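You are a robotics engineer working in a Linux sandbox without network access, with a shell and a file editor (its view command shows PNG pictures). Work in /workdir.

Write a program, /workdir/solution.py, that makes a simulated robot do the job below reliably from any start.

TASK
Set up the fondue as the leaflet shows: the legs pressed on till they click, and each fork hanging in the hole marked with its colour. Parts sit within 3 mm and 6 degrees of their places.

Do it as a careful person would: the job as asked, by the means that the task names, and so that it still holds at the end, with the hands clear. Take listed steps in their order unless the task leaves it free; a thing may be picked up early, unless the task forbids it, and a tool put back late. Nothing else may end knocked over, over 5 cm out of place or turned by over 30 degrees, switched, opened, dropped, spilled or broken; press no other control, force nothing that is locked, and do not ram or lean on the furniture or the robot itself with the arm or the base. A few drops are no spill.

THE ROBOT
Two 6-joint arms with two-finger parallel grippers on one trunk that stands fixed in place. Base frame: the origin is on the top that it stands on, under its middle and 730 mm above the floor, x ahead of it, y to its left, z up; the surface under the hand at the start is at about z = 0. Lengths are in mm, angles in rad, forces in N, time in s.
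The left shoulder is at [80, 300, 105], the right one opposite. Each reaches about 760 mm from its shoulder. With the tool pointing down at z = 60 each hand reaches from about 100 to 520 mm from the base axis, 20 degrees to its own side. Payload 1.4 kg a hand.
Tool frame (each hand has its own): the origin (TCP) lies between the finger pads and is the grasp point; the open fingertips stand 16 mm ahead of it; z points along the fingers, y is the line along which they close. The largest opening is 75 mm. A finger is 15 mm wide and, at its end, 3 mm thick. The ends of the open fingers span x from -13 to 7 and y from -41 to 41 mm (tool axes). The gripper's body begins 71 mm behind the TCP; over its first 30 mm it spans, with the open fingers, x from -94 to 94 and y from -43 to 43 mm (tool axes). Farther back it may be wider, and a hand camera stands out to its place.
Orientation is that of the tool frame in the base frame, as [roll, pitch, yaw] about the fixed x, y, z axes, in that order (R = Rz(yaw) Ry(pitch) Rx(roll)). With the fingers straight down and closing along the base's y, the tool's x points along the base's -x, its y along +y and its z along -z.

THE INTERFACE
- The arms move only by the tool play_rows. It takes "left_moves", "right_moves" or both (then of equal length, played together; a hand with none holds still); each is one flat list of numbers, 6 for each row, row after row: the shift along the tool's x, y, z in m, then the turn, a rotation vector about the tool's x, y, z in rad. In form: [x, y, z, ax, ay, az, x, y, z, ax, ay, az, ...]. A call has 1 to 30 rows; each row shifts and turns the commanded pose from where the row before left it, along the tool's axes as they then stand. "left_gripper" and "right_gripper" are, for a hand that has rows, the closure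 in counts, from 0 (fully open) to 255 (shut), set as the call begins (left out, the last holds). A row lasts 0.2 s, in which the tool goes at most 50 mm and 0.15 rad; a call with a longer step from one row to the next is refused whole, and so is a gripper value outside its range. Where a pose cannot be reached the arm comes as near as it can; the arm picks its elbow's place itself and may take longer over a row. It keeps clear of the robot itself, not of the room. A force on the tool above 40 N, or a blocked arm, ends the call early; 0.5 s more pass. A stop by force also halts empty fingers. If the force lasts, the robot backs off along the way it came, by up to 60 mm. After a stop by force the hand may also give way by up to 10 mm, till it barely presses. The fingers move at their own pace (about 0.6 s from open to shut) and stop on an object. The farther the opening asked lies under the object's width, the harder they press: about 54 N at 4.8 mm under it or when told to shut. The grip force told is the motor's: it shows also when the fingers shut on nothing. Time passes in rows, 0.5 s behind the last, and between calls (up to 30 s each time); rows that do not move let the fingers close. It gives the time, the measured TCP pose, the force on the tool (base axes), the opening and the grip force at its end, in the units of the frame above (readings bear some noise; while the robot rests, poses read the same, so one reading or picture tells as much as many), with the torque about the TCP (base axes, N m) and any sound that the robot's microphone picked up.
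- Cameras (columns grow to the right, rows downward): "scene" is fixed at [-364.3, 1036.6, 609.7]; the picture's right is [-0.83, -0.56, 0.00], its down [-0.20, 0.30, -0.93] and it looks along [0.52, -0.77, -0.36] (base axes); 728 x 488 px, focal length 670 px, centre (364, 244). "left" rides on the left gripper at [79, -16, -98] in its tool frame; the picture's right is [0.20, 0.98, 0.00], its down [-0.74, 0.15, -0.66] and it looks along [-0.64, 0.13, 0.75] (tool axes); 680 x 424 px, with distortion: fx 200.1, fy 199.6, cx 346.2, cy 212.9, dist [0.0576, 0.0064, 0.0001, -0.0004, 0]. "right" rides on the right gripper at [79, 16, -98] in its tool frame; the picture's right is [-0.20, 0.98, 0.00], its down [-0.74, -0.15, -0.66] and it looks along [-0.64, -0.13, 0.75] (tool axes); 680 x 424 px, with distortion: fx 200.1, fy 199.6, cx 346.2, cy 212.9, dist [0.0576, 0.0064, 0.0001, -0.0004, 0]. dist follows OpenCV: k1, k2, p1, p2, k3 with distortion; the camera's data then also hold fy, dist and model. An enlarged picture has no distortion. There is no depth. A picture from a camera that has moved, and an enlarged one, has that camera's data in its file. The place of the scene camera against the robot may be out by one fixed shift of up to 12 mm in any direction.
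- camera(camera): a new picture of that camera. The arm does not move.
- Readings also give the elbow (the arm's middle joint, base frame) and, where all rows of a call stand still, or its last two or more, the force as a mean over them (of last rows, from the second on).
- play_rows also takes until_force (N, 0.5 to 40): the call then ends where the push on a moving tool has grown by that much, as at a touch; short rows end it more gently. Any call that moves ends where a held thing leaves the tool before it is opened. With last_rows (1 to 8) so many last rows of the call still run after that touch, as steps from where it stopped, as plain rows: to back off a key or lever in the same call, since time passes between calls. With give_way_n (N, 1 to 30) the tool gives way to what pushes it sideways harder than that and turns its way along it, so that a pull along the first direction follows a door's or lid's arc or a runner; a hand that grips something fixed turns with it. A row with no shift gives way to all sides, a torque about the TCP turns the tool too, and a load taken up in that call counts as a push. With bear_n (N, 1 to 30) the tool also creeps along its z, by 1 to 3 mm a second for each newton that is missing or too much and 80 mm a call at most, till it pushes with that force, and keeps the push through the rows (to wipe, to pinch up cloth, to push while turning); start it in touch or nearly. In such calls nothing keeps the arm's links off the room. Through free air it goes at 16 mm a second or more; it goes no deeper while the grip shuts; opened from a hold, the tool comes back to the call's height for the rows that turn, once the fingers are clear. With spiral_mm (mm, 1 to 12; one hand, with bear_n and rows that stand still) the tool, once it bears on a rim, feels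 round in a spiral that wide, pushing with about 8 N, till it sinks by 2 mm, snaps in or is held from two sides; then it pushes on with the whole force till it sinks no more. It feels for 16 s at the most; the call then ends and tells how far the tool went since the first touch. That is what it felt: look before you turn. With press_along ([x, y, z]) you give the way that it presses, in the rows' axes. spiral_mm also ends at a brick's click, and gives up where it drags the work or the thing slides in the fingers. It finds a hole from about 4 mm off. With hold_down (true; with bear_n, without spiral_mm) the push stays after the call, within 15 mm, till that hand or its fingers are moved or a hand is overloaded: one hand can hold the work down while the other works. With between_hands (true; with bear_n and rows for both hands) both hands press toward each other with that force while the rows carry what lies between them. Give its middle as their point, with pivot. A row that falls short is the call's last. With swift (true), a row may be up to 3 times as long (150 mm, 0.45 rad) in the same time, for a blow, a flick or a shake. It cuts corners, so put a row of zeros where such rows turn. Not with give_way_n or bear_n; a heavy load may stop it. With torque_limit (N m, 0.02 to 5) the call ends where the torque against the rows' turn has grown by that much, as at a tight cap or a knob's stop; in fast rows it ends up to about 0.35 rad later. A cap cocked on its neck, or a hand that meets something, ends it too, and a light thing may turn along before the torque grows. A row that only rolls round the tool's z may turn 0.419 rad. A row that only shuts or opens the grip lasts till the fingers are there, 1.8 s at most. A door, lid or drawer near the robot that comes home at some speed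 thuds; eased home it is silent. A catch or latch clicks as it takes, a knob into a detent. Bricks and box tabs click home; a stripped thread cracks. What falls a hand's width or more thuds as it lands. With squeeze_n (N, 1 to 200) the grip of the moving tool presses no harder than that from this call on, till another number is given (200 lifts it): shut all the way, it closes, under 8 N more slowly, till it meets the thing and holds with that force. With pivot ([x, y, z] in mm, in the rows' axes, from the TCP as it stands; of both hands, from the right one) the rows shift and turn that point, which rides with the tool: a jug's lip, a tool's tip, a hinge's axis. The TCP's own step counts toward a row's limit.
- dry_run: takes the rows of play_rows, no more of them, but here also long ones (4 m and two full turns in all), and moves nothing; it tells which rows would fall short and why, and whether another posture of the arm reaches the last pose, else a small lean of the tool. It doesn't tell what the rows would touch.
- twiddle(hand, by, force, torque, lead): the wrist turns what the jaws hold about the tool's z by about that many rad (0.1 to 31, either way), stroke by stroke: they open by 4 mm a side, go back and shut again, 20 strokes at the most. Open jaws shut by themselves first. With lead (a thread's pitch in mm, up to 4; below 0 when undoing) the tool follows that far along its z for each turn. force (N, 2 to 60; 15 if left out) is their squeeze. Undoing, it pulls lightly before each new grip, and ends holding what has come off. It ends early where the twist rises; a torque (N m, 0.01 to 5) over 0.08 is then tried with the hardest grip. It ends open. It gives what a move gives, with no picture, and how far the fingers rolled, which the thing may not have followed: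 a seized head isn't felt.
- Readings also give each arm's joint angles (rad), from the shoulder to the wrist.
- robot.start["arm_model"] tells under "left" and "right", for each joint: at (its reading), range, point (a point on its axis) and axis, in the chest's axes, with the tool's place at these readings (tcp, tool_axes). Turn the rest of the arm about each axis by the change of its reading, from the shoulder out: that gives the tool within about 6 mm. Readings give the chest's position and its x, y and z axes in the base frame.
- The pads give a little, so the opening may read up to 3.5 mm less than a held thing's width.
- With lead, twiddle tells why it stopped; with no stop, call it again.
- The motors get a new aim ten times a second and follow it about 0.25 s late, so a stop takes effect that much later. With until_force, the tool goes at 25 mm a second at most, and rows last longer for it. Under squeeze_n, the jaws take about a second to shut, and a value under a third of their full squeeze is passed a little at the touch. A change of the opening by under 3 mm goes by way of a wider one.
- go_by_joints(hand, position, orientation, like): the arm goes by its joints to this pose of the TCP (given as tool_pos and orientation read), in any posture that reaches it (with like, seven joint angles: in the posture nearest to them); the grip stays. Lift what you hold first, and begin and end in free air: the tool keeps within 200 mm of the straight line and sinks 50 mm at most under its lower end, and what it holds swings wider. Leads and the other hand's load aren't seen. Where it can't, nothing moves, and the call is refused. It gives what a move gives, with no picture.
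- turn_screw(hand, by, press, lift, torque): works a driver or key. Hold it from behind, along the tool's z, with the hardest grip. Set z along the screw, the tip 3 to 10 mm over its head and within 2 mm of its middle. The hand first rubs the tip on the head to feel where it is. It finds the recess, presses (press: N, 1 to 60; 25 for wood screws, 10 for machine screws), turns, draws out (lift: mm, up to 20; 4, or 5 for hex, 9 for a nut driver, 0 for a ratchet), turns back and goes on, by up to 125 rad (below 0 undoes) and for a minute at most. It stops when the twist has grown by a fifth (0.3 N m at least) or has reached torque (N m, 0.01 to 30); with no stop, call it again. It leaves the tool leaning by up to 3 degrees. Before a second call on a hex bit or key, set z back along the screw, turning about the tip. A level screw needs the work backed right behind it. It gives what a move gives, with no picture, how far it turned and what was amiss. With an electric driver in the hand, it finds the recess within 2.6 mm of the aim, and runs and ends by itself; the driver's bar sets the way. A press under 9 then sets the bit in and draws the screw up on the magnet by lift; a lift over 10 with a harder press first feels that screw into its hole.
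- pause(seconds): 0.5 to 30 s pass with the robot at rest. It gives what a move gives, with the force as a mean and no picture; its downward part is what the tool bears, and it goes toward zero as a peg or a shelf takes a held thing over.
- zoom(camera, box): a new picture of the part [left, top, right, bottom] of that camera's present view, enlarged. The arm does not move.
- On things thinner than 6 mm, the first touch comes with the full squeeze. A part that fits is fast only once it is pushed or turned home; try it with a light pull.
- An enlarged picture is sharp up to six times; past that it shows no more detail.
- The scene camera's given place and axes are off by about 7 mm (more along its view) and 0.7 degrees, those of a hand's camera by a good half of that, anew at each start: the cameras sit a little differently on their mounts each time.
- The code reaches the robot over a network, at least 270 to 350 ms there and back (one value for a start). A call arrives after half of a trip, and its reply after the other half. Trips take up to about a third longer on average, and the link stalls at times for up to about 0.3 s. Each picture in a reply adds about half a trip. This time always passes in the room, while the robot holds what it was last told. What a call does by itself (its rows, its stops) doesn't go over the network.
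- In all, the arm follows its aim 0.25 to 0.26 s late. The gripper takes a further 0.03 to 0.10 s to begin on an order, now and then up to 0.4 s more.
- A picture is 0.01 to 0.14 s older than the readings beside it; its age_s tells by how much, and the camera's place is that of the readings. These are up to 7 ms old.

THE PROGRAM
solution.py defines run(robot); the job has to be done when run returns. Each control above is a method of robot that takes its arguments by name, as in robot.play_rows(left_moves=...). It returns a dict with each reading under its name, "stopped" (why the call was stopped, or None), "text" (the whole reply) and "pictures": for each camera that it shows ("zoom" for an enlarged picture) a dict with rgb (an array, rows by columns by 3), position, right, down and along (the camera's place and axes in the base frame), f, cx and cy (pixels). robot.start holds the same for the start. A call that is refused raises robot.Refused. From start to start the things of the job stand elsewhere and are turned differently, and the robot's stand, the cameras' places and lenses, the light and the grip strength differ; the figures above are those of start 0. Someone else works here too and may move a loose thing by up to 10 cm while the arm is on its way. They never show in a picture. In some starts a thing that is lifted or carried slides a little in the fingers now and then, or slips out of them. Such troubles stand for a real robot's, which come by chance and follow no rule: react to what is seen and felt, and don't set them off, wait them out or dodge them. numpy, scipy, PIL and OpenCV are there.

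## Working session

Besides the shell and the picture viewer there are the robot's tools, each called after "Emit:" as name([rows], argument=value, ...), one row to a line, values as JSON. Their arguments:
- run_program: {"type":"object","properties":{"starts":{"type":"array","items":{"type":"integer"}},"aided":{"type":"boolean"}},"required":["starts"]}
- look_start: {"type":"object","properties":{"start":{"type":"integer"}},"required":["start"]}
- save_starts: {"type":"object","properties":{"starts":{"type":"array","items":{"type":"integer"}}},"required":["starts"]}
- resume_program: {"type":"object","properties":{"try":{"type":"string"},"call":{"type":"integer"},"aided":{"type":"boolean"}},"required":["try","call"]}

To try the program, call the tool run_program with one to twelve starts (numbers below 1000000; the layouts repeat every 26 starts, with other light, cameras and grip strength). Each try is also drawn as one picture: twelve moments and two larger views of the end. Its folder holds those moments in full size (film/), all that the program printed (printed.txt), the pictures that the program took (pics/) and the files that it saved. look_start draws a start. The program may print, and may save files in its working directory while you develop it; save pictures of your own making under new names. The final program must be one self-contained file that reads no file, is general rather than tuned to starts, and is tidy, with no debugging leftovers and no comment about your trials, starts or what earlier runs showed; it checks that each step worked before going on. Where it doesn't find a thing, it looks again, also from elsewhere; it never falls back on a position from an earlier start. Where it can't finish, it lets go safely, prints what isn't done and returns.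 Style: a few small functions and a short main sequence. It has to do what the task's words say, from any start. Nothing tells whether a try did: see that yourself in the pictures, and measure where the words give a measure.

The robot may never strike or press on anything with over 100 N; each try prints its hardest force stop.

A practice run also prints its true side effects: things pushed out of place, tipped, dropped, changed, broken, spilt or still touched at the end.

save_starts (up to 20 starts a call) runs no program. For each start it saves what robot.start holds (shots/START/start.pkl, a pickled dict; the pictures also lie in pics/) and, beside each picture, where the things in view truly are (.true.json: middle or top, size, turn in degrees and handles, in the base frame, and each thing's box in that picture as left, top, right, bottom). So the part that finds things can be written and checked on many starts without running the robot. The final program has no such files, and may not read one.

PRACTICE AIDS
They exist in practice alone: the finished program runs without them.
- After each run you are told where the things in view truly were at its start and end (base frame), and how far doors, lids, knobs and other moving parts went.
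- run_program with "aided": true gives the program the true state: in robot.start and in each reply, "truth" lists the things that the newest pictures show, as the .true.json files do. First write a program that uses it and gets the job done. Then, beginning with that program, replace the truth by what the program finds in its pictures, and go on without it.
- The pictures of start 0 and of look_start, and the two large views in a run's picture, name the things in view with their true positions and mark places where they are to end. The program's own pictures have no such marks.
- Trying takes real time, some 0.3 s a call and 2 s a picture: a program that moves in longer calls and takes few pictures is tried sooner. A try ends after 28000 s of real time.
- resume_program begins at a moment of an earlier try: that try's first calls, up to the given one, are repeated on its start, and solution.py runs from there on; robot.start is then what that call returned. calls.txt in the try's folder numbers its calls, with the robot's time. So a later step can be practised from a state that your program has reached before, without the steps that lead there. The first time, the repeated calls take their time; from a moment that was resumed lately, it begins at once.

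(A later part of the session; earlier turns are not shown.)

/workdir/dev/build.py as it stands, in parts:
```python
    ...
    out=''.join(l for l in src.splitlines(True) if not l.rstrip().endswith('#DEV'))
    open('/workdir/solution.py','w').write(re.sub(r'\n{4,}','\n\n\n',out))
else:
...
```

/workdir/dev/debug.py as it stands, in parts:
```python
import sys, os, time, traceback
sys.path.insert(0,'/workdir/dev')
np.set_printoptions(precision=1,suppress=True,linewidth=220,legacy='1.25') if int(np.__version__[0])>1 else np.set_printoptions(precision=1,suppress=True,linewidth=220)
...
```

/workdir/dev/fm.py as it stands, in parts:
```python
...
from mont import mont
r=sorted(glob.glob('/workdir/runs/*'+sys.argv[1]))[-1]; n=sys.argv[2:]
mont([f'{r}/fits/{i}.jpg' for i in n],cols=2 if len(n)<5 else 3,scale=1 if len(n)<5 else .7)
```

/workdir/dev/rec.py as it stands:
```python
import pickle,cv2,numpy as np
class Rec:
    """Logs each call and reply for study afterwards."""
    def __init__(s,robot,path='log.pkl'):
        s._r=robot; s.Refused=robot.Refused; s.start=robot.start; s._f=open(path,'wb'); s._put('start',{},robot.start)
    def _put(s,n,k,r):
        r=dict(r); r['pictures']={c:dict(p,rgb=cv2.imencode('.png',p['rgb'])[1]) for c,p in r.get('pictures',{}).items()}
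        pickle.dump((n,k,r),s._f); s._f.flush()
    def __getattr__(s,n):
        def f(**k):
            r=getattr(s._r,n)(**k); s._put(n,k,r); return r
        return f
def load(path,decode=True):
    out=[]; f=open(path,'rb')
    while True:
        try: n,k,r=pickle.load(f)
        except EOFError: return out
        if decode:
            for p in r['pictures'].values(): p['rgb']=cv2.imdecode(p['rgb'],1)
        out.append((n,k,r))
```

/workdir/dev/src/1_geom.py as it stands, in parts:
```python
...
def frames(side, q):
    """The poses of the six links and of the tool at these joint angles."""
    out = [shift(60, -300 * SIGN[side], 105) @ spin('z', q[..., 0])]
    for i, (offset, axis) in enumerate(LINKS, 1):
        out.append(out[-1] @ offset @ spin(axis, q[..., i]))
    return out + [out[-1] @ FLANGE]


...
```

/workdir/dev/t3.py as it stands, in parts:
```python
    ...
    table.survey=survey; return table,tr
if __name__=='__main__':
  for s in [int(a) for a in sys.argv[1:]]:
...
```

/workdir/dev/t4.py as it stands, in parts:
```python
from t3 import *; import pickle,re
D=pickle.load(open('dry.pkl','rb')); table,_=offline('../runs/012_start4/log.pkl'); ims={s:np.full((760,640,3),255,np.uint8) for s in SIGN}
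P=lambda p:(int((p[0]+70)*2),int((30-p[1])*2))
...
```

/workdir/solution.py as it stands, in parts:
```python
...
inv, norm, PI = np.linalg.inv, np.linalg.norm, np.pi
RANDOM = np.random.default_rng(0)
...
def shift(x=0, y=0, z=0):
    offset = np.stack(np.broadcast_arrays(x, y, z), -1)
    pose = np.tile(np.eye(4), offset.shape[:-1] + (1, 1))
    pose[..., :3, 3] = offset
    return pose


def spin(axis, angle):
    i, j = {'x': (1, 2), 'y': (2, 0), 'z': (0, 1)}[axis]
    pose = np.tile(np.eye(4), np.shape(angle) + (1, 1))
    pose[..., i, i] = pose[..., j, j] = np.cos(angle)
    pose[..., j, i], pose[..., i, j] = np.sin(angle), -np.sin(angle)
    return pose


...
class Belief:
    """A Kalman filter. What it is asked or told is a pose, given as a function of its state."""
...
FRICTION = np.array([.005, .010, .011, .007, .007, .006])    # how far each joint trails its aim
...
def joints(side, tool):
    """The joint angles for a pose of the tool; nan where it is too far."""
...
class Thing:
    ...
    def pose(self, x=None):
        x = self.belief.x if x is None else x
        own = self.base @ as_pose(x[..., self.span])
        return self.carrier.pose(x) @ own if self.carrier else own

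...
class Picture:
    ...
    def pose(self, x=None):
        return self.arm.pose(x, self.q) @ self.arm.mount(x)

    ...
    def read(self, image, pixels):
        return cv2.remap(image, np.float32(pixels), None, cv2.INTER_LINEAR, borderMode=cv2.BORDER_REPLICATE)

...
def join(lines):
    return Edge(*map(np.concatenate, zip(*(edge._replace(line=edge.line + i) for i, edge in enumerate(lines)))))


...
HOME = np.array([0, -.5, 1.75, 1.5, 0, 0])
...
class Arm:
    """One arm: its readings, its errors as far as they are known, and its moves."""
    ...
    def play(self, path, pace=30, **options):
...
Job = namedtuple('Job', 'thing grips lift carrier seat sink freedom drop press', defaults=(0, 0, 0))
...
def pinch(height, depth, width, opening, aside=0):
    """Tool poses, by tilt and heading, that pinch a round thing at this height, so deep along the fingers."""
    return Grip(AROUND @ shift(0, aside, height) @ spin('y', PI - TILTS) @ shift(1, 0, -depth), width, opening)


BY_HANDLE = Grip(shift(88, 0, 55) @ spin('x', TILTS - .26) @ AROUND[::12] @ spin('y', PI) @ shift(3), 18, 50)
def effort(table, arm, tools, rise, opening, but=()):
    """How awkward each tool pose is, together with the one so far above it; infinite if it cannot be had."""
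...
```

View /workdir/runs/015_start4/film.png

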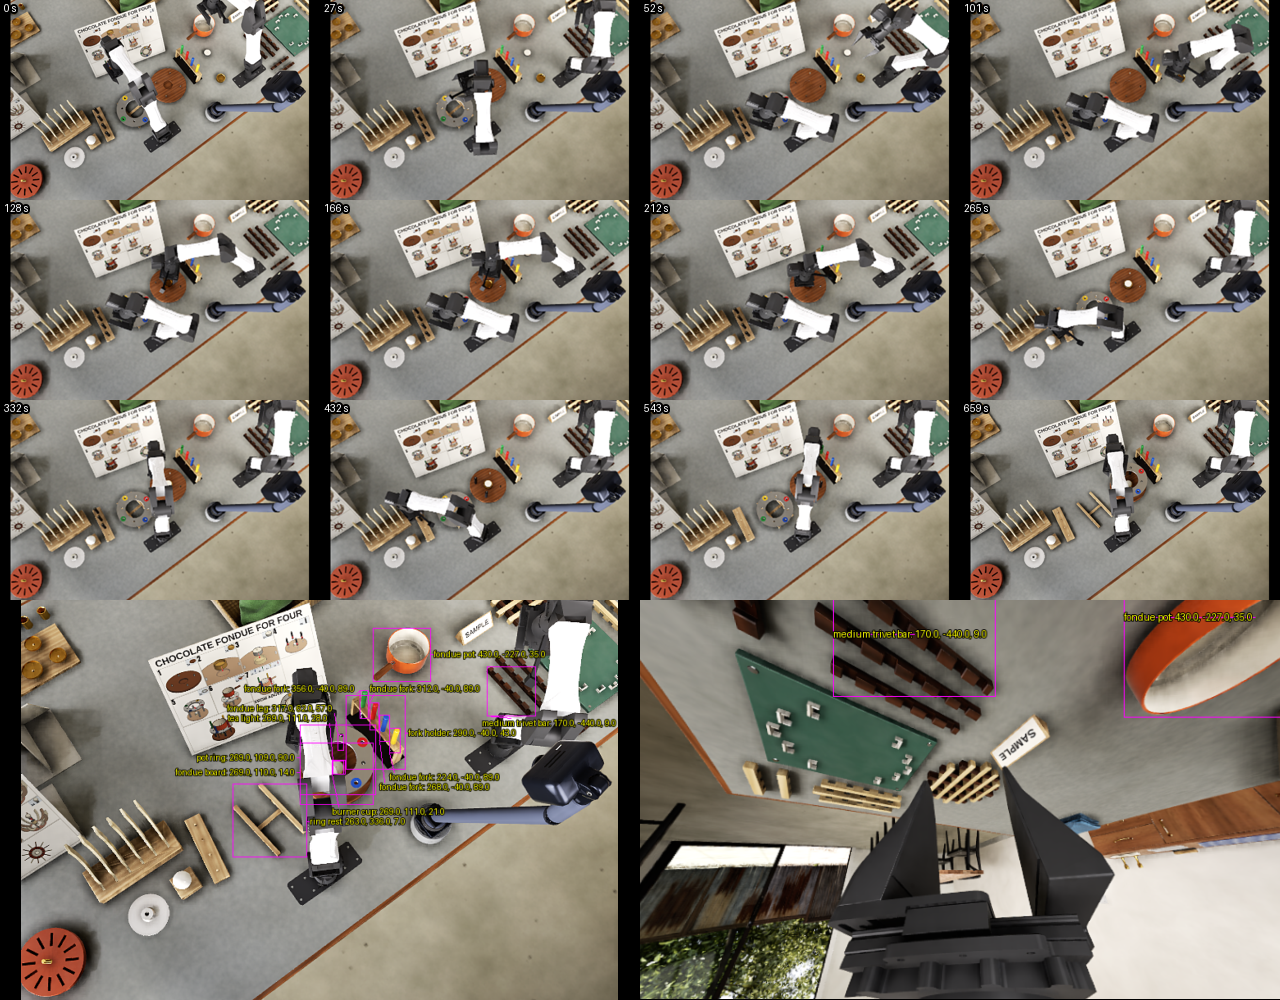

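```bash
cd /workdir/dev; cat > replay.py <<'E'
"""replay(run): runs that try's own solution.py against its log; returns its globals."""
import sys,os,glob,tempfile; sys.path.insert(0,'/workdir/dev')
from rec import load
def replay(run):
    r=sorted(glob.glob('/workdir/runs/*'+run))[-1]; L=load(r+'/log.pkl'); it=iter(L[1:])
    class Fake:
        start=L[0][2]; Refused=KeyError
        def __getattr__(s,n):
            def f(**k):
                m,_,rep=next(it); assert m==n,(m,n); return rep
            return f
    g={'__name__':'x'}; os.chdir(tempfile.mkdtemp()); exec(open(r+'/solution.py').read(),g); g['run'](Fake()); os.chdir('/workdir/dev'); return g
E
cat > state.py <<'E'
import pickle
def kinds(g): return {**{k:v for k,v in g.items() if isinstance(v,g['Kind'])},**{'FORK'+c:v for c,v in g['FORK'].items()}}
def save(g,table,path):
    K={id(v):k for k,v in kinds(g).items()}
    class P(pickle.Pickler):
        def persistent_id(s,o):
            if isinstance(o,type) and g.get(o.__name__) is o and o.__name__!='Rotation': return 'c'+o.__name__
            if id(o) in K: return 'k'+K[id(o)]
            if o is table.arms[0].robot: return 'r'
            if isinstance(o,g['Picture']): return 'n'
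    P(open(path,'wb')).dump(table)
def restore(g,path,robot=None):
    class U(pickle.Unpickler):
        def persistent_load(s,p): return g[p[1:]] if p[0]=='c' else kinds(g)[p[1:]] if p[0]=='k' else robot if p=='r' else None
    t=U(open(path,'rb')).load(); t.views=[]; return t
E
cat > t6.py <<'E'
from replay import *; import state
g=replay('015_start4'); state.save(g,g['_T'][0],'/workdir/runs/015_start4/state_314.pkl')
E
python3 t6.py
cat > live.py <<'E'
import sys,glob; sys.path.insert(0,'/workdir/dev')
exec(''.join(open(f).read() for f in sorted(glob.glob('/workdir/dev/src/[1-6]_*.py')))+open('/workdir/dev/debug.py').read())
_F[0]=sys.stdout
import state
def get(run,call): return state.restore(globals(),sorted(glob.glob(f'/workdir/runs/*{run}'))[-1]+f'/state_{call}.pkl')
E
cat > t7.py <<'E'
from live import *
t=get('015_start4',314); N={x.name:x for x in t.things}; pot,ring=N['pot'],N['ring']
job=Job(pot, [BY_HANDLE] + [pinch(63, 9, 3, 36, way) for way in (-57, 57)], 35, ring,shift(z=-5) @ spin('z', -PI / 4), 12, np.inf)
for arm in t.arms[1:]:
  for grip in job.grips:
    take = effort(t, arm, job.thing.pose() @ grip.holds, job.lift, grip.opening)
    put = effort(t, arm, job.carrier.pose() @ job.seat @ grip.holds, job.sink + 15, grip.width + 14,[job.thing])
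    for a,b in zip(take,put): print(''.join('.' if np.isinf(v) else str(min(9,int(v))) for v in a),''.join('.' if np.isinf(v) else str(min(9,int(v))) for v in b))
    print()
E
python3 t7.py
```

```text
it does not click
it does not click
stopped in row 5 (left hand): the force on the tool passed its limit at 40 N (the readings are from after the stop); the commanded pose is now the measured one
stopped in row 7 (left hand): the force on the tool passed its limit at 41 N (the readings are from after the stop); the commanded pose is now the measured one
Traceback (most recent call last):
  File "<string>", line 1004, in run
  File "<string>", line 975, in run
  File "<string>", line 948, in install
  File "<string>", line 855, in pick_up
  File "<string>", line 844, in choose_grip
x.Trouble: no grip suits it

real 30s cpu 42s
.. ..
2. ..
1. ..
13 ..
14 ..
14 ..
.. 11
.. 21
.. .1
.. .1

........................ 4......................3
756.......555........... .......................2
323.......21123......... ........................
.2........11111112...... ........................
..........2111100011112. ........................
...........1111000011112 ....211.................
............111111111112 ...2111111..............
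............221111111223 ...2111...2.............
............54433333344. ...4333...55............
.............9998888999. ...887....98............

........................ ...............3........
55.......656...........5 ...............2........
12.......322..........21 ........................
11........2........31111 ........................
12...........21111.10111 ........................
1............11112.11111 ........212.............
2............11112.11111 ......111111............
.............22113.11122 ....211111..............
.............4.33..33444 ....433335..............
.............9.98..89999 ...9887779..............
```

```bash
cd /workdir/dev; cat src/[1-4]_*.py > ../solution.py; cat >> ../solution.py <<'E'


def run(robot):
    import pickle,time
    print(time.time())
    a=Arm(robot,Belief(),'right'); out=[]
    a.play([HOME+a.q*[1,0,0,0,0,1],HOME-[.9,0,0,0,0,0]])
    alt=lambda n:((-1)**np.arange(n))[:,None]; S=np.array([1,1,-1,-1,-1,1]); dec=lambda u,v,n:np.linspace(u,v,n)[:,None]
    k=np.arange(12)[:,None]
    P={'A':dec(2.16,.72,8)*alt(8)*S,'B':dec(3.4,.7,10)*alt(10)*S*[.7,1,1,.7,.7,.7],'C':dec(2.5,.7,8)*alt(8)*[1,1,1,-1,-1,1],
       'D':dec(1.6,.3,12)*np.cos(k*PI/2)*S,'E':dec(1.5,.6,8)*alt(8)*S,'F':dec(2.2,.3,12)*np.cos(k*2*PI/3)*S,'G':dec(2.6,.2,16)*alt(16)*S}
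    for n,(r,z,tilt) in enumerate([(470,90,.15),(400,240,.6),(260,110,.1)]):
        T=shift(60,-300)@spin('z',-.9)@shift(r,0,z)@spin('y',PI-tilt); a.play([joints('right',T)])
        for rep in range(9):
            for name,p in P.items():
                q=joints('right',shift(*RANDOM.normal(0,2.5,3))@T); q0=a.q
                a.play(np.vstack([q+p*FRICTION,q])); out.append((n,name,q0,q,a.q))
    pickle.dump(out,open('dith.pkl','wb')); print(time.time())
E
```

```text
(no output)
```

Emit:
run_program(starts=[4,5,11], aided=true)

```text
start 4: the program crashed; ended at 31 s after 9 calls; force stops 0; side effects: none; picture: runs/016_start4/film.png
truly, at the start (base frame, mm): fondue board middle [270.0, 110.0, 14.0], turned -90.0 degrees; burner cup middle [133.0, -150.0, 10.0], turned -104.0 degrees; tea light middle [297.0, -188.0, 8.0], turned 138.0 degrees; pot ring middle [262.0, 334.0, 18.0], turned -83.0 degrees; fondue pot middle [430.0, -227.0, 35.0], turned 99.0 degrees; fondue fork middle [312.0, -40.0, 89.0], turned -90.0 degrees; fondue fork middle [224.0, -40.0, 89.0], turned -90.0 degrees; fondue fork middle [356.0, -40.0, 89.0], turned -90.0 degrees; fondue fork middle [268.0, -40.0, 89.0], turned -90.0 degrees; fondue leg middle [225.0, 522.0, 53.0], turned -98.0 degrees; fondue leg middle [271.0, 516.0, 53.0], turned -98.0 degrees; fondue leg middle [316.0, 510.0, 53.0], turned -98.0 degrees; fondue leg middle [362.0, 504.0, 53.0], turned -98.0 degrees; ring rest middle [262.0, 334.0, 7.0], turned -83.0 degrees; leaflet middle [588.0, 181.0, 133.0], turned -103.0 degrees; sample sign middle [390.0, -495.0, 20.0], turned -90.0 degrees
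truly, at the end (base frame, mm): fondue board middle [270.0, 110.0, 14.0], turned -90.0 degrees; burner cup middle [133.0, -150.0, 10.0], turned -104.0 degrees; tea light middle [297.0, -188.0, 8.0], turned 138.0 degrees; pot ring middle [262.0, 334.0, 18.0], turned -83.0 degrees; fondue pot middle [430.0, -227.0, 35.0], turned 99.0 degrees; fondue fork middle [312.0, -40.0, 89.0], turned -90.0 degrees; fondue fork middle [224.0, -40.0, 89.0], turned -90.0 degrees; fondue fork middle [356.0, -40.0, 89.0], turned -90.0 degrees; fondue fork middle [268.0, -40.0, 89.0], turned -90.0 degrees; fondue leg middle [225.0, 522.0, 53.0], turned -98.0 degrees; fondue leg middle [271.0, 516.0, 53.0], turned -98.0 degrees; fondue leg middle [316.0, 510.0, 53.0], turned -98.0 degrees; fondue leg middle [362.0, 504.0, 53.0], turned -98.0 degrees; ring rest middle [262.0, 334.0, 7.0], turned -83.0 degrees; sample sign middle [390.0, -495.0, 20.0], turned -90.0 degrees; leaflet middle [588.0, 181.0, 133.0], turned -103.0 degrees
1798042913.6611116
Traceback (most recent call last):
  File "solution.py", line 677, in run
    a.play(np.vstack([q+p*FRICTION,q])); out.append((n,name,q0,q,a.q))
    ~~~~~~^^^^^^^^^^^^^^^^^^^^^^^^^^^^^
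  File "solution.py", line 551, in play
    raise Trouble('a pose is out of reach')
<run_path>.Trouble: a pose is out of reach

start 5: the program crashed; ended at 31 s after 9 calls; force stops 0; side effects: none; picture: runs/016_start5/film.png
truly, at the start (base frame, mm): fondue board middle [233.0, 12.0, 14.0], turned -101.0 degrees; burner cup middle [15.0, -103.0, 10.0], turned -99.0 degrees; tea light middle [123.0, -216.0, 8.0], turned 71.0 degrees; pot ring middle [291.0, 245.0, 18.0], turned -92.0 degrees; fondue pot middle [331.0, -348.0, 35.0], turned -111.0 degrees; fondue fork middle [332.0, -159.0, 89.0], turned -87.0 degrees; fondue fork middle [244.0, -163.0, 89.0], turned -87.0 degrees; fondue fork middle [376.0, -157.0, 89.0], turned -87.0 degrees; fondue fork middle [288.0, -161.0, 89.0], turned -87.0 degrees; fondue leg middle [199.0, 400.0, 53.0], turned -95.0 degrees; fondue leg middle [245.0, 396.0, 53.0], turned -95.0 degrees; fondue leg middle [291.0, 392.0, 53.0], turned -95.0 degrees; fondue leg middle [337.0, 388.0, 53.0], turned -95.0 degrees; ring rest middle [291.0, 245.0, 7.0], turned -92.0 degrees; fork holder middle [310.0, -160.0, 43.0], turned 3.0 degrees; peg board middle [268.0, 394.0, 10.0], turned -5.0 degrees
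truly, at the end (base frame, mm): fondue board middle [233.0, 12.0, 14.0], turned -101.0 degrees; burner cup middle [15.0, -103.0, 10.0], turned -99.0 degrees; tea light middle [123.0, -216.0, 8.0], turned 71.0 degrees; pot ring middle [291.0, 245.0, 18.0], turned -92.0 degrees; fondue pot middle [331.0, -348.0, 35.0], turned -111.0 degrees; fondue fork middle [332.0, -159.0, 89.0], turned -87.0 degrees; fondue fork middle [244.0, -163.0, 89.0], turned -87.0 degrees; fondue fork middle [376.0, -157.0, 89.0], turned -87.0 degrees; fondue fork middle [288.0, -161.0, 89.0], turned -87.0 degrees; fondue leg middle [199.0, 400.0, 53.0], turned -95.0 degrees; fondue leg middle [245.0, 396.0, 53.0], turned -95.0 degrees; fondue leg middle [291.0, 392.0, 53.0], turned -95.0 degrees; fondue leg middle [337.0, 388.0, 53.0], turned -95.0 degrees; sample sign middle [390.0, -595.0, 20.0], turned -90.0 degrees; ring rest middle [291.0, 245.0, 7.0], turned -92.0 degrees; peg board middle [268.0, 394.0, 10.0], turned -5.0 degrees
1798042911.8720307
Traceback (most recent call last):
  File "solution.py", line 677, in run
    a.play(np.vstack([q+p*FRICTION,q])); out.append((n,name,q0,q,a.q))
    ~~~~~~^^^^^^^^^^^^^^^^^^^^^^^^^^^^^
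  File "solution.py", line 551, in play
    raise Trouble('a pose is out of reach')
<run_path>.Trouble: a pose is out of reach

start 11: the program crashed; ended at 31 s after 9 calls; force stops 0; side effects: none; picture: runs/016_start11/film.png
truly, at the start (base frame, mm): fondue board middle [244.0, 114.0, 14.0], turned -92.0 degrees; burner cup middle [101.0, -69.0, 10.0], turned -167.0 degrees; tea light middle [255.0, -304.0, 8.0], turned 104.0 degrees; pot ring middle [295.0, 339.0, 18.0], turned -96.0 degrees; fondue pot middle [369.0, -165.0, 35.0], turned 0.0 degrees; fondue fork middle [297.0, -46.0, 89.0], turned -91.0 degrees; fondue fork middle [209.0, -45.0, 89.0], turned -91.0 degrees; fondue fork middle [341.0, -47.0, 89.0], turned -91.0 degrees; fondue fork middle [253.0, -46.0, 89.0], turned -91.0 degrees; fondue leg middle [248.0, 506.0, 53.0], turned -97.0 degrees; fondue leg middle [293.0, 501.0, 53.0], turned -97.0 degrees; fondue leg middle [339.0, 495.0, 53.0], turned -97.0 degrees; fondue leg middle [385.0, 490.0, 53.0], turned -97.0 degrees; light bulb middle [245.0, 605.0, 43.0], turned -90.0 degrees; bulb block middle [245.0, 605.0, 11.0], turned -90.0 degrees; locking plate middle [235.0, 725.0, 9.0], turned -90.0 degrees
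truly, at the end (base frame, mm): fondue board middle [244.0, 114.0, 14.0], turned -92.0 degrees; burner cup middle [101.0, -69.0, 10.0], turned -167.0 degrees; tea light middle [255.0, -304.0, 8.0], turned 104.0 degrees; pot ring middle [295.0, 339.0, 18.0], turned -96.0 degrees; fondue pot middle [369.0, -165.0, 35.0], turned 0.0 degrees; fondue fork middle [297.0, -46.0, 89.0], turned -91.0 degrees; fondue fork middle [209.0, -45.0, 89.0], turned -91.0 degrees; fondue fork middle [341.0, -47.0, 89.0], turned -91.0 degrees; fondue fork middle [253.0, -46.0, 89.0], turned -91.0 degrees; fondue leg middle [248.0, 506.0, 53.0], turned -97.0 degrees; fondue leg middle [293.0, 501.0, 53.0], turned -97.0 degrees; fondue leg middle [339.0, 495.0, 53.0], turned -97.0 degrees; fondue leg middle [385.0, 490.0, 53.0], turned -97.0 degrees; light bulb middle [245.0, 605.0, 43.0], turned -90.0 degrees; bulb block middle [245.0, 605.0, 11.0], turned -90.0 degrees; locking plate middle [235.0, 725.0, 9.0], turned -90.0 degrees
1798042914.063732
Traceback (most recent call last):
  File "solution.py", line 677, in run
    a.play(np.vstack([q+p*FRICTION,q])); out.append((n,name,q0,q,a.q))
    ~~~~~~^^^^^^^^^^^^^^^^^^^^^^^^^^^^^
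  File "solution.py", line 551, in play
    raise Trouble('a pose is out of reach')
<run_path>.Trouble: a pose is out of reach
```

```bash
cd /workdir/dev; cat > t8.py <<'E'
from live import *; import pickle
for f in sorted(glob.glob('../runs/016*/dith.pkl')):
    D=pickle.load(open(f,'rb')); print(f)
    for n in range(3):
        for name in 'ABCDEFG':
            d=[x for x in D if x[:2]==(n,name)]; q0,q,q1=(np.array([x[i] for x in d]) for i in (2,3,4))
            e=(frames('right',q1)[-1]-frames('right',q)[-1])[:,:3,3]@spin('z',-.9)[:3,:3]
            print(n,name,'std',e.std(0),'joint std',(q1-q).std(0)*1e3,'mean',(q1-q).mean(0)*1e3)
E
python3 t8.py
```

```text
(no output)
```

```bash
cd /workdir; sed -i 's/(470,90,.15),(400,240,.6)/(452,90,.15),(380,240,.6)/' solution.py; tail -12 solution.py | cut -c1-160; cd dev; python3 -c "
from live import *
for r,z,t in (452,90,.15),(380,240,.6): print(joints('right',shift(60+r+8,-300,z+5)@spin('y',PI-t))*57.3)"
```

```text
    a.play([HOME+a.q*[1,0,0,0,0,1],HOME-[.9,0,0,0,0,0]])
    alt=lambda n:((-1)**np.arange(n))[:,None]; S=np.array([1,1,-1,-1,-1,1]); dec=lambda u,v,n:np.linspace(u,v,n)[:,None]
    k=np.arange(12)[:,None]
    P={'A':dec(2.16,.72,8)*alt(8)*S,'B':dec(3.4,.7,10)*alt(10)*S*[.7,1,1,.7,.7,.7],'C':dec(2.5,.7,8)*alt(8)*[1,1,1,-1,-1,1],
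       'D':dec(1.6,.3,12)*np.cos(k*PI/2)*S,'E':dec(1.5,.6,8)*alt(8)*S,'F':dec(2.2,.3,12)*np.cos(k*2*PI/3)*S,'G':dec(2.6,.2,16)*alt(16)*S}
    for n,(r,z,tilt) in enumerate([(452,90,.15),(380,240,.6),(260,110,.1)]):
        T=shift(60,-300)@spin('z',-.9)@shift(r,0,z)@spin('y',PI-tilt); a.play([joints('right',T)])
        for rep in range(9):
            for name,p in P.items():
                q=joints('right',shift(*RANDOM.normal(0,2.5,3))@T); q0=a.q
                a.play(np.vstack([q+p*FRICTION,q])); out.append((n,name,q0,q,a.q))
    pickle.dump(out,open('dith.pkl','wb')); print(time.time())
[ 0.  50.8 37.6 83.1 -0.   0. ]
[ 0.   8.3 71.7 65.7 -0.   0. ]
```

Emit:
run_program(starts=[4,11], aided=true)

```text
start 4: the program ran to its end; ended at 633 s after 193 calls; force stops 0; side effects: none; picture: runs/017_start4/film.png
truly, at the start (base frame, mm): fondue board middle [270.0, 110.0, 14.0], turned -90.0 degrees; burner cup middle [133.0, -150.0, 10.0], turned -104.0 degrees; tea light middle [297.0, -188.0, 8.0], turned 138.0 degrees; pot ring middle [262.0, 334.0, 18.0], turned -83.0 degrees; fondue pot middle [430.0, -227.0, 35.0], turned 99.0 degrees; fondue fork middle [312.0, -40.0, 89.0], turned -90.0 degrees; fondue fork middle [224.0, -40.0, 89.0], turned -90.0 degrees; fondue fork middle [356.0, -40.0, 89.0], turned -90.0 degrees; fondue fork middle [268.0, -40.0, 89.0], turned -90.0 degrees; fondue leg middle [225.0, 522.0, 53.0], turned -98.0 degrees; fondue leg middle [271.0, 516.0, 53.0], turned -98.0 degrees; fondue leg middle [316.0, 510.0, 53.0], turned -98.0 degrees; fondue leg middle [362.0, 504.0, 53.0], turned -98.0 degrees; ring rest middle [262.0, 334.0, 7.0], turned -83.0 degrees; leaflet middle [588.0, 181.0,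 133.0], turned -103.0 degrees; sample sign middle [390.0, -495.0, 20.0], turned -90.0 degrees
truly, at the end (base frame, mm): fondue board middle [270.0, 110.0, 14.0], turned -90.0 degrees; burner cup middle [133.0, -150.0, 10.0], turned -104.0 degrees; tea light middle [297.0, -188.0, 8.0], turned 138.0 degrees; pot ring middle [262.0, 334.0, 18.0], turned -83.0 degrees; fondue pot middle [430.0, -227.0, 35.0], turned 99.0 degrees; fondue fork middle [312.0, -40.0, 89.0], turned -90.0 degrees; fondue fork middle [224.0, -40.0, 89.0], turned -90.0 degrees; fondue fork middle [356.0, -40.0, 89.0], turned -90.0 degrees; fondue fork middle [268.0, -40.0, 89.0], turned -90.0 degrees; fondue leg middle [225.0, 522.0, 53.0], turned -98.0 degrees; fondue leg middle [271.0, 516.0, 53.0], turned -98.0 degrees; fondue leg middle [316.0, 510.0, 53.0], turned -98.0 degrees; fondue leg middle [362.0, 504.0, 53.0], turned -98.0 degrees; long trivet bar middle [170.0, -485.0, 9.0], turned 0.0 degrees; medium trivet bar middle [170.0, -530.0, 9.0], turned 0.0 degrees; medium trivet bar middle [170.0, -440.0, 9.0], turned 0.0 degrees
1798043358.7258065
1798043845.9736192

start 11: the program ran to its end; ended at 630 s after 193 calls; force stops 0; side effects: none; picture: runs/017_start11/film.png
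truly, at the start (base frame, mm): fondue board middle [244.0, 114.0, 14.0], turned -92.0 degrees; burner cup middle [101.0, -69.0, 10.0], turned -167.0 degrees; tea light middle [255.0, -304.0, 8.0], turned 104.0 degrees; pot ring middle [295.0, 339.0, 18.0], turned -96.0 degrees; fondue pot middle [369.0, -165.0, 35.0], turned 0.0 degrees; fondue fork middle [297.0, -46.0, 89.0], turned -91.0 degrees; fondue fork middle [209.0, -45.0, 89.0], turned -91.0 degrees; fondue fork middle [341.0, -47.0, 89.0], turned -91.0 degrees; fondue fork middle [253.0, -46.0, 89.0], turned -91.0 degrees; fondue leg middle [248.0, 506.0, 53.0], turned -97.0 degrees; fondue leg middle [293.0, 501.0, 53.0], turned -97.0 degrees; fondue leg middle [339.0, 495.0, 53.0], turned -97.0 degrees; fondue leg middle [385.0, 490.0, 53.0], turned -97.0 degrees; light bulb middle [245.0, 605.0, 43.0], turned -90.0 degrees; bulb block middle [245.0, 605.0, 11.0], turned -90.0 degrees; locking plate middle [235.0, 725.0, 9.0], turned -90.0 degrees
truly, at the end (base frame, mm): fondue board middle [244.0, 114.0, 14.0], turned -92.0 degrees; burner cup middle [101.0, -69.0, 10.0], turned -167.0 degrees; pot ring middle [295.0, 339.0, 18.0], turned -96.0 degrees; fondue pot middle [369.0, -165.0, 35.0], turned 0.0 degrees; fondue fork middle [297.0, -46.0, 89.0], turned -91.0 degrees; fondue fork middle [209.0, -45.0, 89.0], turned -91.0 degrees; fondue fork middle [341.0, -47.0, 89.0], turned -91.0 degrees; fondue fork middle [253.0, -46.0, 89.0], turned -91.0 degrees; fondue leg middle [248.0, 506.0, 53.0], turned -97.0 degrees; fondue leg middle [293.0, 501.0, 53.0], turned -97.0 degrees; fondue leg middle [339.0, 495.0, 53.0], turned -97.0 degrees; fondue leg middle [385.0, 490.0, 53.0], turned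 -97.0 degrees; light bulb middle [245.0, 605.0, 43.0], turned -90.0 degrees; long trivet bar middle [170.0, -485.0, 9.0], turned 0.0 degrees; medium trivet bar middle [170.0, -530.0, 9.0], turned 0.0 degrees; bulb block middle [245.0, 605.0, 11.0], turned -90.0 degrees
1798043357.885512
1798043839.9105194
```

```bash
cd /workdir/dev; sed -i 's/016/017/' t8.py; python3 t8.py
```

```text
../runs/017_start11/dith.pkl
0 A std [0.5 0.6 2. ] joint std [1.1 4.9 5.6 3.8 1.2 3.4] mean [-0.1  6.1 -6.3  5.3 -3.   0.7]
0 B std [0.6 0.7 1.7] joint std [ 1.6  4.7 11.2  7.1  1.1  2. ] mean [ 0.8  6.7 -3.2  3.6 -1.7  2.4]
0 C std [0.6 0.8 2.3] joint std [1.9 2.7 7.8 4.8 1.5 2.2] mean [ 0.3  4.9 -2.3  2.3 -1.9  2. ]
0 D std [0.5 0.5 1. ] joint std [1.5 3.2 5.  2.4 1.6 2.9] mean [-0.2  4.2  1.1  1.5 -2.3  1.1]
0 E std [0.6 0.7 1.7] joint std [1.5 3.5 4.3 3.2 1.8 2.3] mean [ 0.3  8.9 -2.   2.1 -2.5  1.7]
0 F std [0.8 0.6 2.5] joint std [1.7 5.2 8.5 4.5 1.8 2.7] mean [-0.5  4.4 -0.8  0.8 -4.   2.6]
0 G std [0.7 0.4 1.6] joint std [1.2 3.7 6.3 2.7 1.3 2.3] mean [-0.   4.1  0.2  0.1 -2.3  2.3]
1 A std [0.6 0.7 0.8] joint std [1.6 2.8 2.6 2.2 1.5 1.9] mean [-0.6  3.5  1.9 -1.7 -1.7  4.8]
1 B std [0.6 0.3 0.9] joint std [1.  1.5 3.  2.2 1.4 1.6] mean [-0.1  2.4  2.1 -2.  -0.3  5.4]
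1 C std [0.5 0.5 0.5] joint std [1.4 1.5 1.6 2.  2.4 1.6] mean [ 0.2  1.3  1.  -0.1  0.5  5.5]
1 D std [0.6 0.5 0.9] joint std [1.6 3.1 2.8 1.4 1.9 1.8] mean [-0.8  2.4  2.3 -0.3 -2.5  5.3]
1 E std [0.5 0.4 1.1] joint std [1.4 3.7 3.1 2.  1.6 1.7] mean [-0.4  1.4  4.3 -2.6 -1.3  5.8]
1 F std [0.7 0.5 0.8] joint std [1.4 3.  4.4 2.2 0.6 1.3] mean [-0.8  3.3 -0.9  0.6 -2.4  6. ]
1 G std [0.5 0.5 0.6] joint std [1.1 1.8 4.  2.4 1.2 1.7] mean [-0.7  1.9  2.2 -1.3 -1.1  4.8]
2 A std [0.9 0.7 0.5] joint std [2.8 2.6 3.  2.5 1.5 2.8] mean [ 1.8  4.3 -0.4  0.7 -3.7 10.7]
2 B std [0.7 0.3 0.3] joint std [1.2 1.7 1.7 1.2 1.5 2.7] mean [ 1.4  3.   0.7 -0.6 -4.6  7.6]
2 C std [1.1 0.2 0.4] joint std [0.8 3.6 3.5 0.9 1.  3.8] mean [ 1.9  2.9  0.4  0.8 -3.3  7.7]
2 D std [0.3 0.2 0.4] joint std [1.1 1.2 1.4 0.9 0.7 2.5] mean [ 1.3  2.7  1.9  0.  -4.7 10. ]
2 E std [0.4 0.4 0.6] joint std [1.7 2.6 2.3 2.5 1.1 2.4] mean [ 0.7  3.6 -0.8  0.6 -4.5  8.2]
2 F std [0.5 0.3 0.5] joint std [1.6 2.1 1.9 2.7 1.7 3. ] mean [ 1.9  5.1 -0.7  0.8 -4.8  9. ]
2 G std [0.5 0.4 0.3] joint std [1.5 2.5 2.2 1.8 0.8 1.5] mean [ 1.1  2.2  0.8  0.3 -4.3 11. ]
../runs/017_start4/dith.pkl
0 A std [1.  0.7 1.9] joint std [ 1.6  5.8 10.2  5.1  1.4  3.4] mean [ 0.5  1.3  8.6 -2.4 -0.5  3. ]
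0 B std [0.8 0.7 1.4] joint std [ 1.4  4.4 11.2  6.6  1.4  2.9] mean [ 0.   2.5 -0.6  3.6 -0.1  3.6]
0 C std [1.1 0.6 2. ] joint std [ 1.4  5.  13.1  6.4  1.   2.2] mean [-0.3  3.1  1.9  0.2 -1.1  2.7]
0 D std [0.7 0.4 2.6] joint std [1.  4.1 7.4 4.  1.7 1.8] mean [ 0.3 -0.   3.4 -0.4 -0.8  2.5]
0 E std [0.7 0.8 2.3] joint std [2.3 4.4 9.3 6.  2.2 1.9] mean [-0.   3.4  7.1 -1.5 -1.1  2.5]
0 F std [0.6 0.8 2.5] joint std [2.1 4.1 4.3 3.9 1.6 3.7] mean [-0.7  2.1  2.6  0.9 -2.3  2.8]
0 G std [0.5 0.5 1.2] joint std [0.9 3.1 7.  4.4 1.1 2.1] mean [ 0.1  1.5  1.7  2.4 -1.2  4.4]
1 A std [0.7 0.5 1. ] joint std [1.6 2.1 4.2 2.8 1.8 1.2] mean [ 2.7  3.8 -1.9  3.4  3.1  6.5]
1 B std [1.  0.7 0.4] joint std [1.7 2.4 3.1 2.9 1.4 2.3] mean [ 2.2  3.7 -0.5  3.6  3.1  6.1]
1 C std [0.8 0.3 0.8] joint std [1.2 1.9 4.  4.1 1.7 2.3] mean [ 2.2  4.5 -0.9  1.7  2.9  6. ]
1 D std [0.8 0.6 1.3] joint std [1.8 3.2 3.3 1.6 1.6 1.4] mean [ 2.4  4.3 -2.   2.7  1.2  5. ]
1 E std [1.  0.8 0.8] joint std [2.5 3.8 4.  4.  2.1 2.7] mean [ 1.2  4.4 -3.2  5.   2.9  5.7]
1 F std [0.8 0.4 0.6] joint std [1.6 2.  3.2 2.4 1.7 1.4] mean [ 1.   4.7 -2.8  3.1  1.6  6.8]
1 G std [0.8 0.5 0.8] joint std [1.3 3.6 5.7 3.2 1.8 2. ] mean [1.3 2.9 1.5 0.8 1.7 5.6]
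2 A std [0.9 0.6 0.6] joint std [2.3 2.9 4.5 2.4 1.3 2.5] mean [ 2.6  5.5 -2.5  4.9  1.3  9.8]
2 B std [0.8 0.6 0.5] joint std [2.  3.1 4.3 2.1 1.  2.8] mean [ 1.9  4.1 -3.1  5.7  0.8  8.7]
2 C std [0.8 0.3 1.1] joint std [1.3 3.3 3.9 2.7 1.4 1.6] mean [ 3.3  3.2 -0.3  4.8  0.3  9.7]
2 D std [0.7 0.2 0.4] joint std [1.  1.6 2.4 2.1 1.8 3.2] mean [ 3.3  4.1 -0.4  4.3  1.4  9.7]
2 E std [0.7 0.8 0.5] joint std [3.  1.9 2.5 1.8 1.2 3.1] mean [ 2.   2.9 -1.5  4.3  1.3  9.1]
2 F std [0.6 0.3 0.6] joint std [1.1 3.1 3.3 3.4 0.9 2.6] mean [ 2.7  3.8 -0.2  3.1  0.4  9.1]
2 G std [1.1 0.4 0.7] joint std [1.7 3.9 4.4 2.7 1.  3.4] mean [ 1.6  3.2 -1.4  4.6  1.6  8.8]
```

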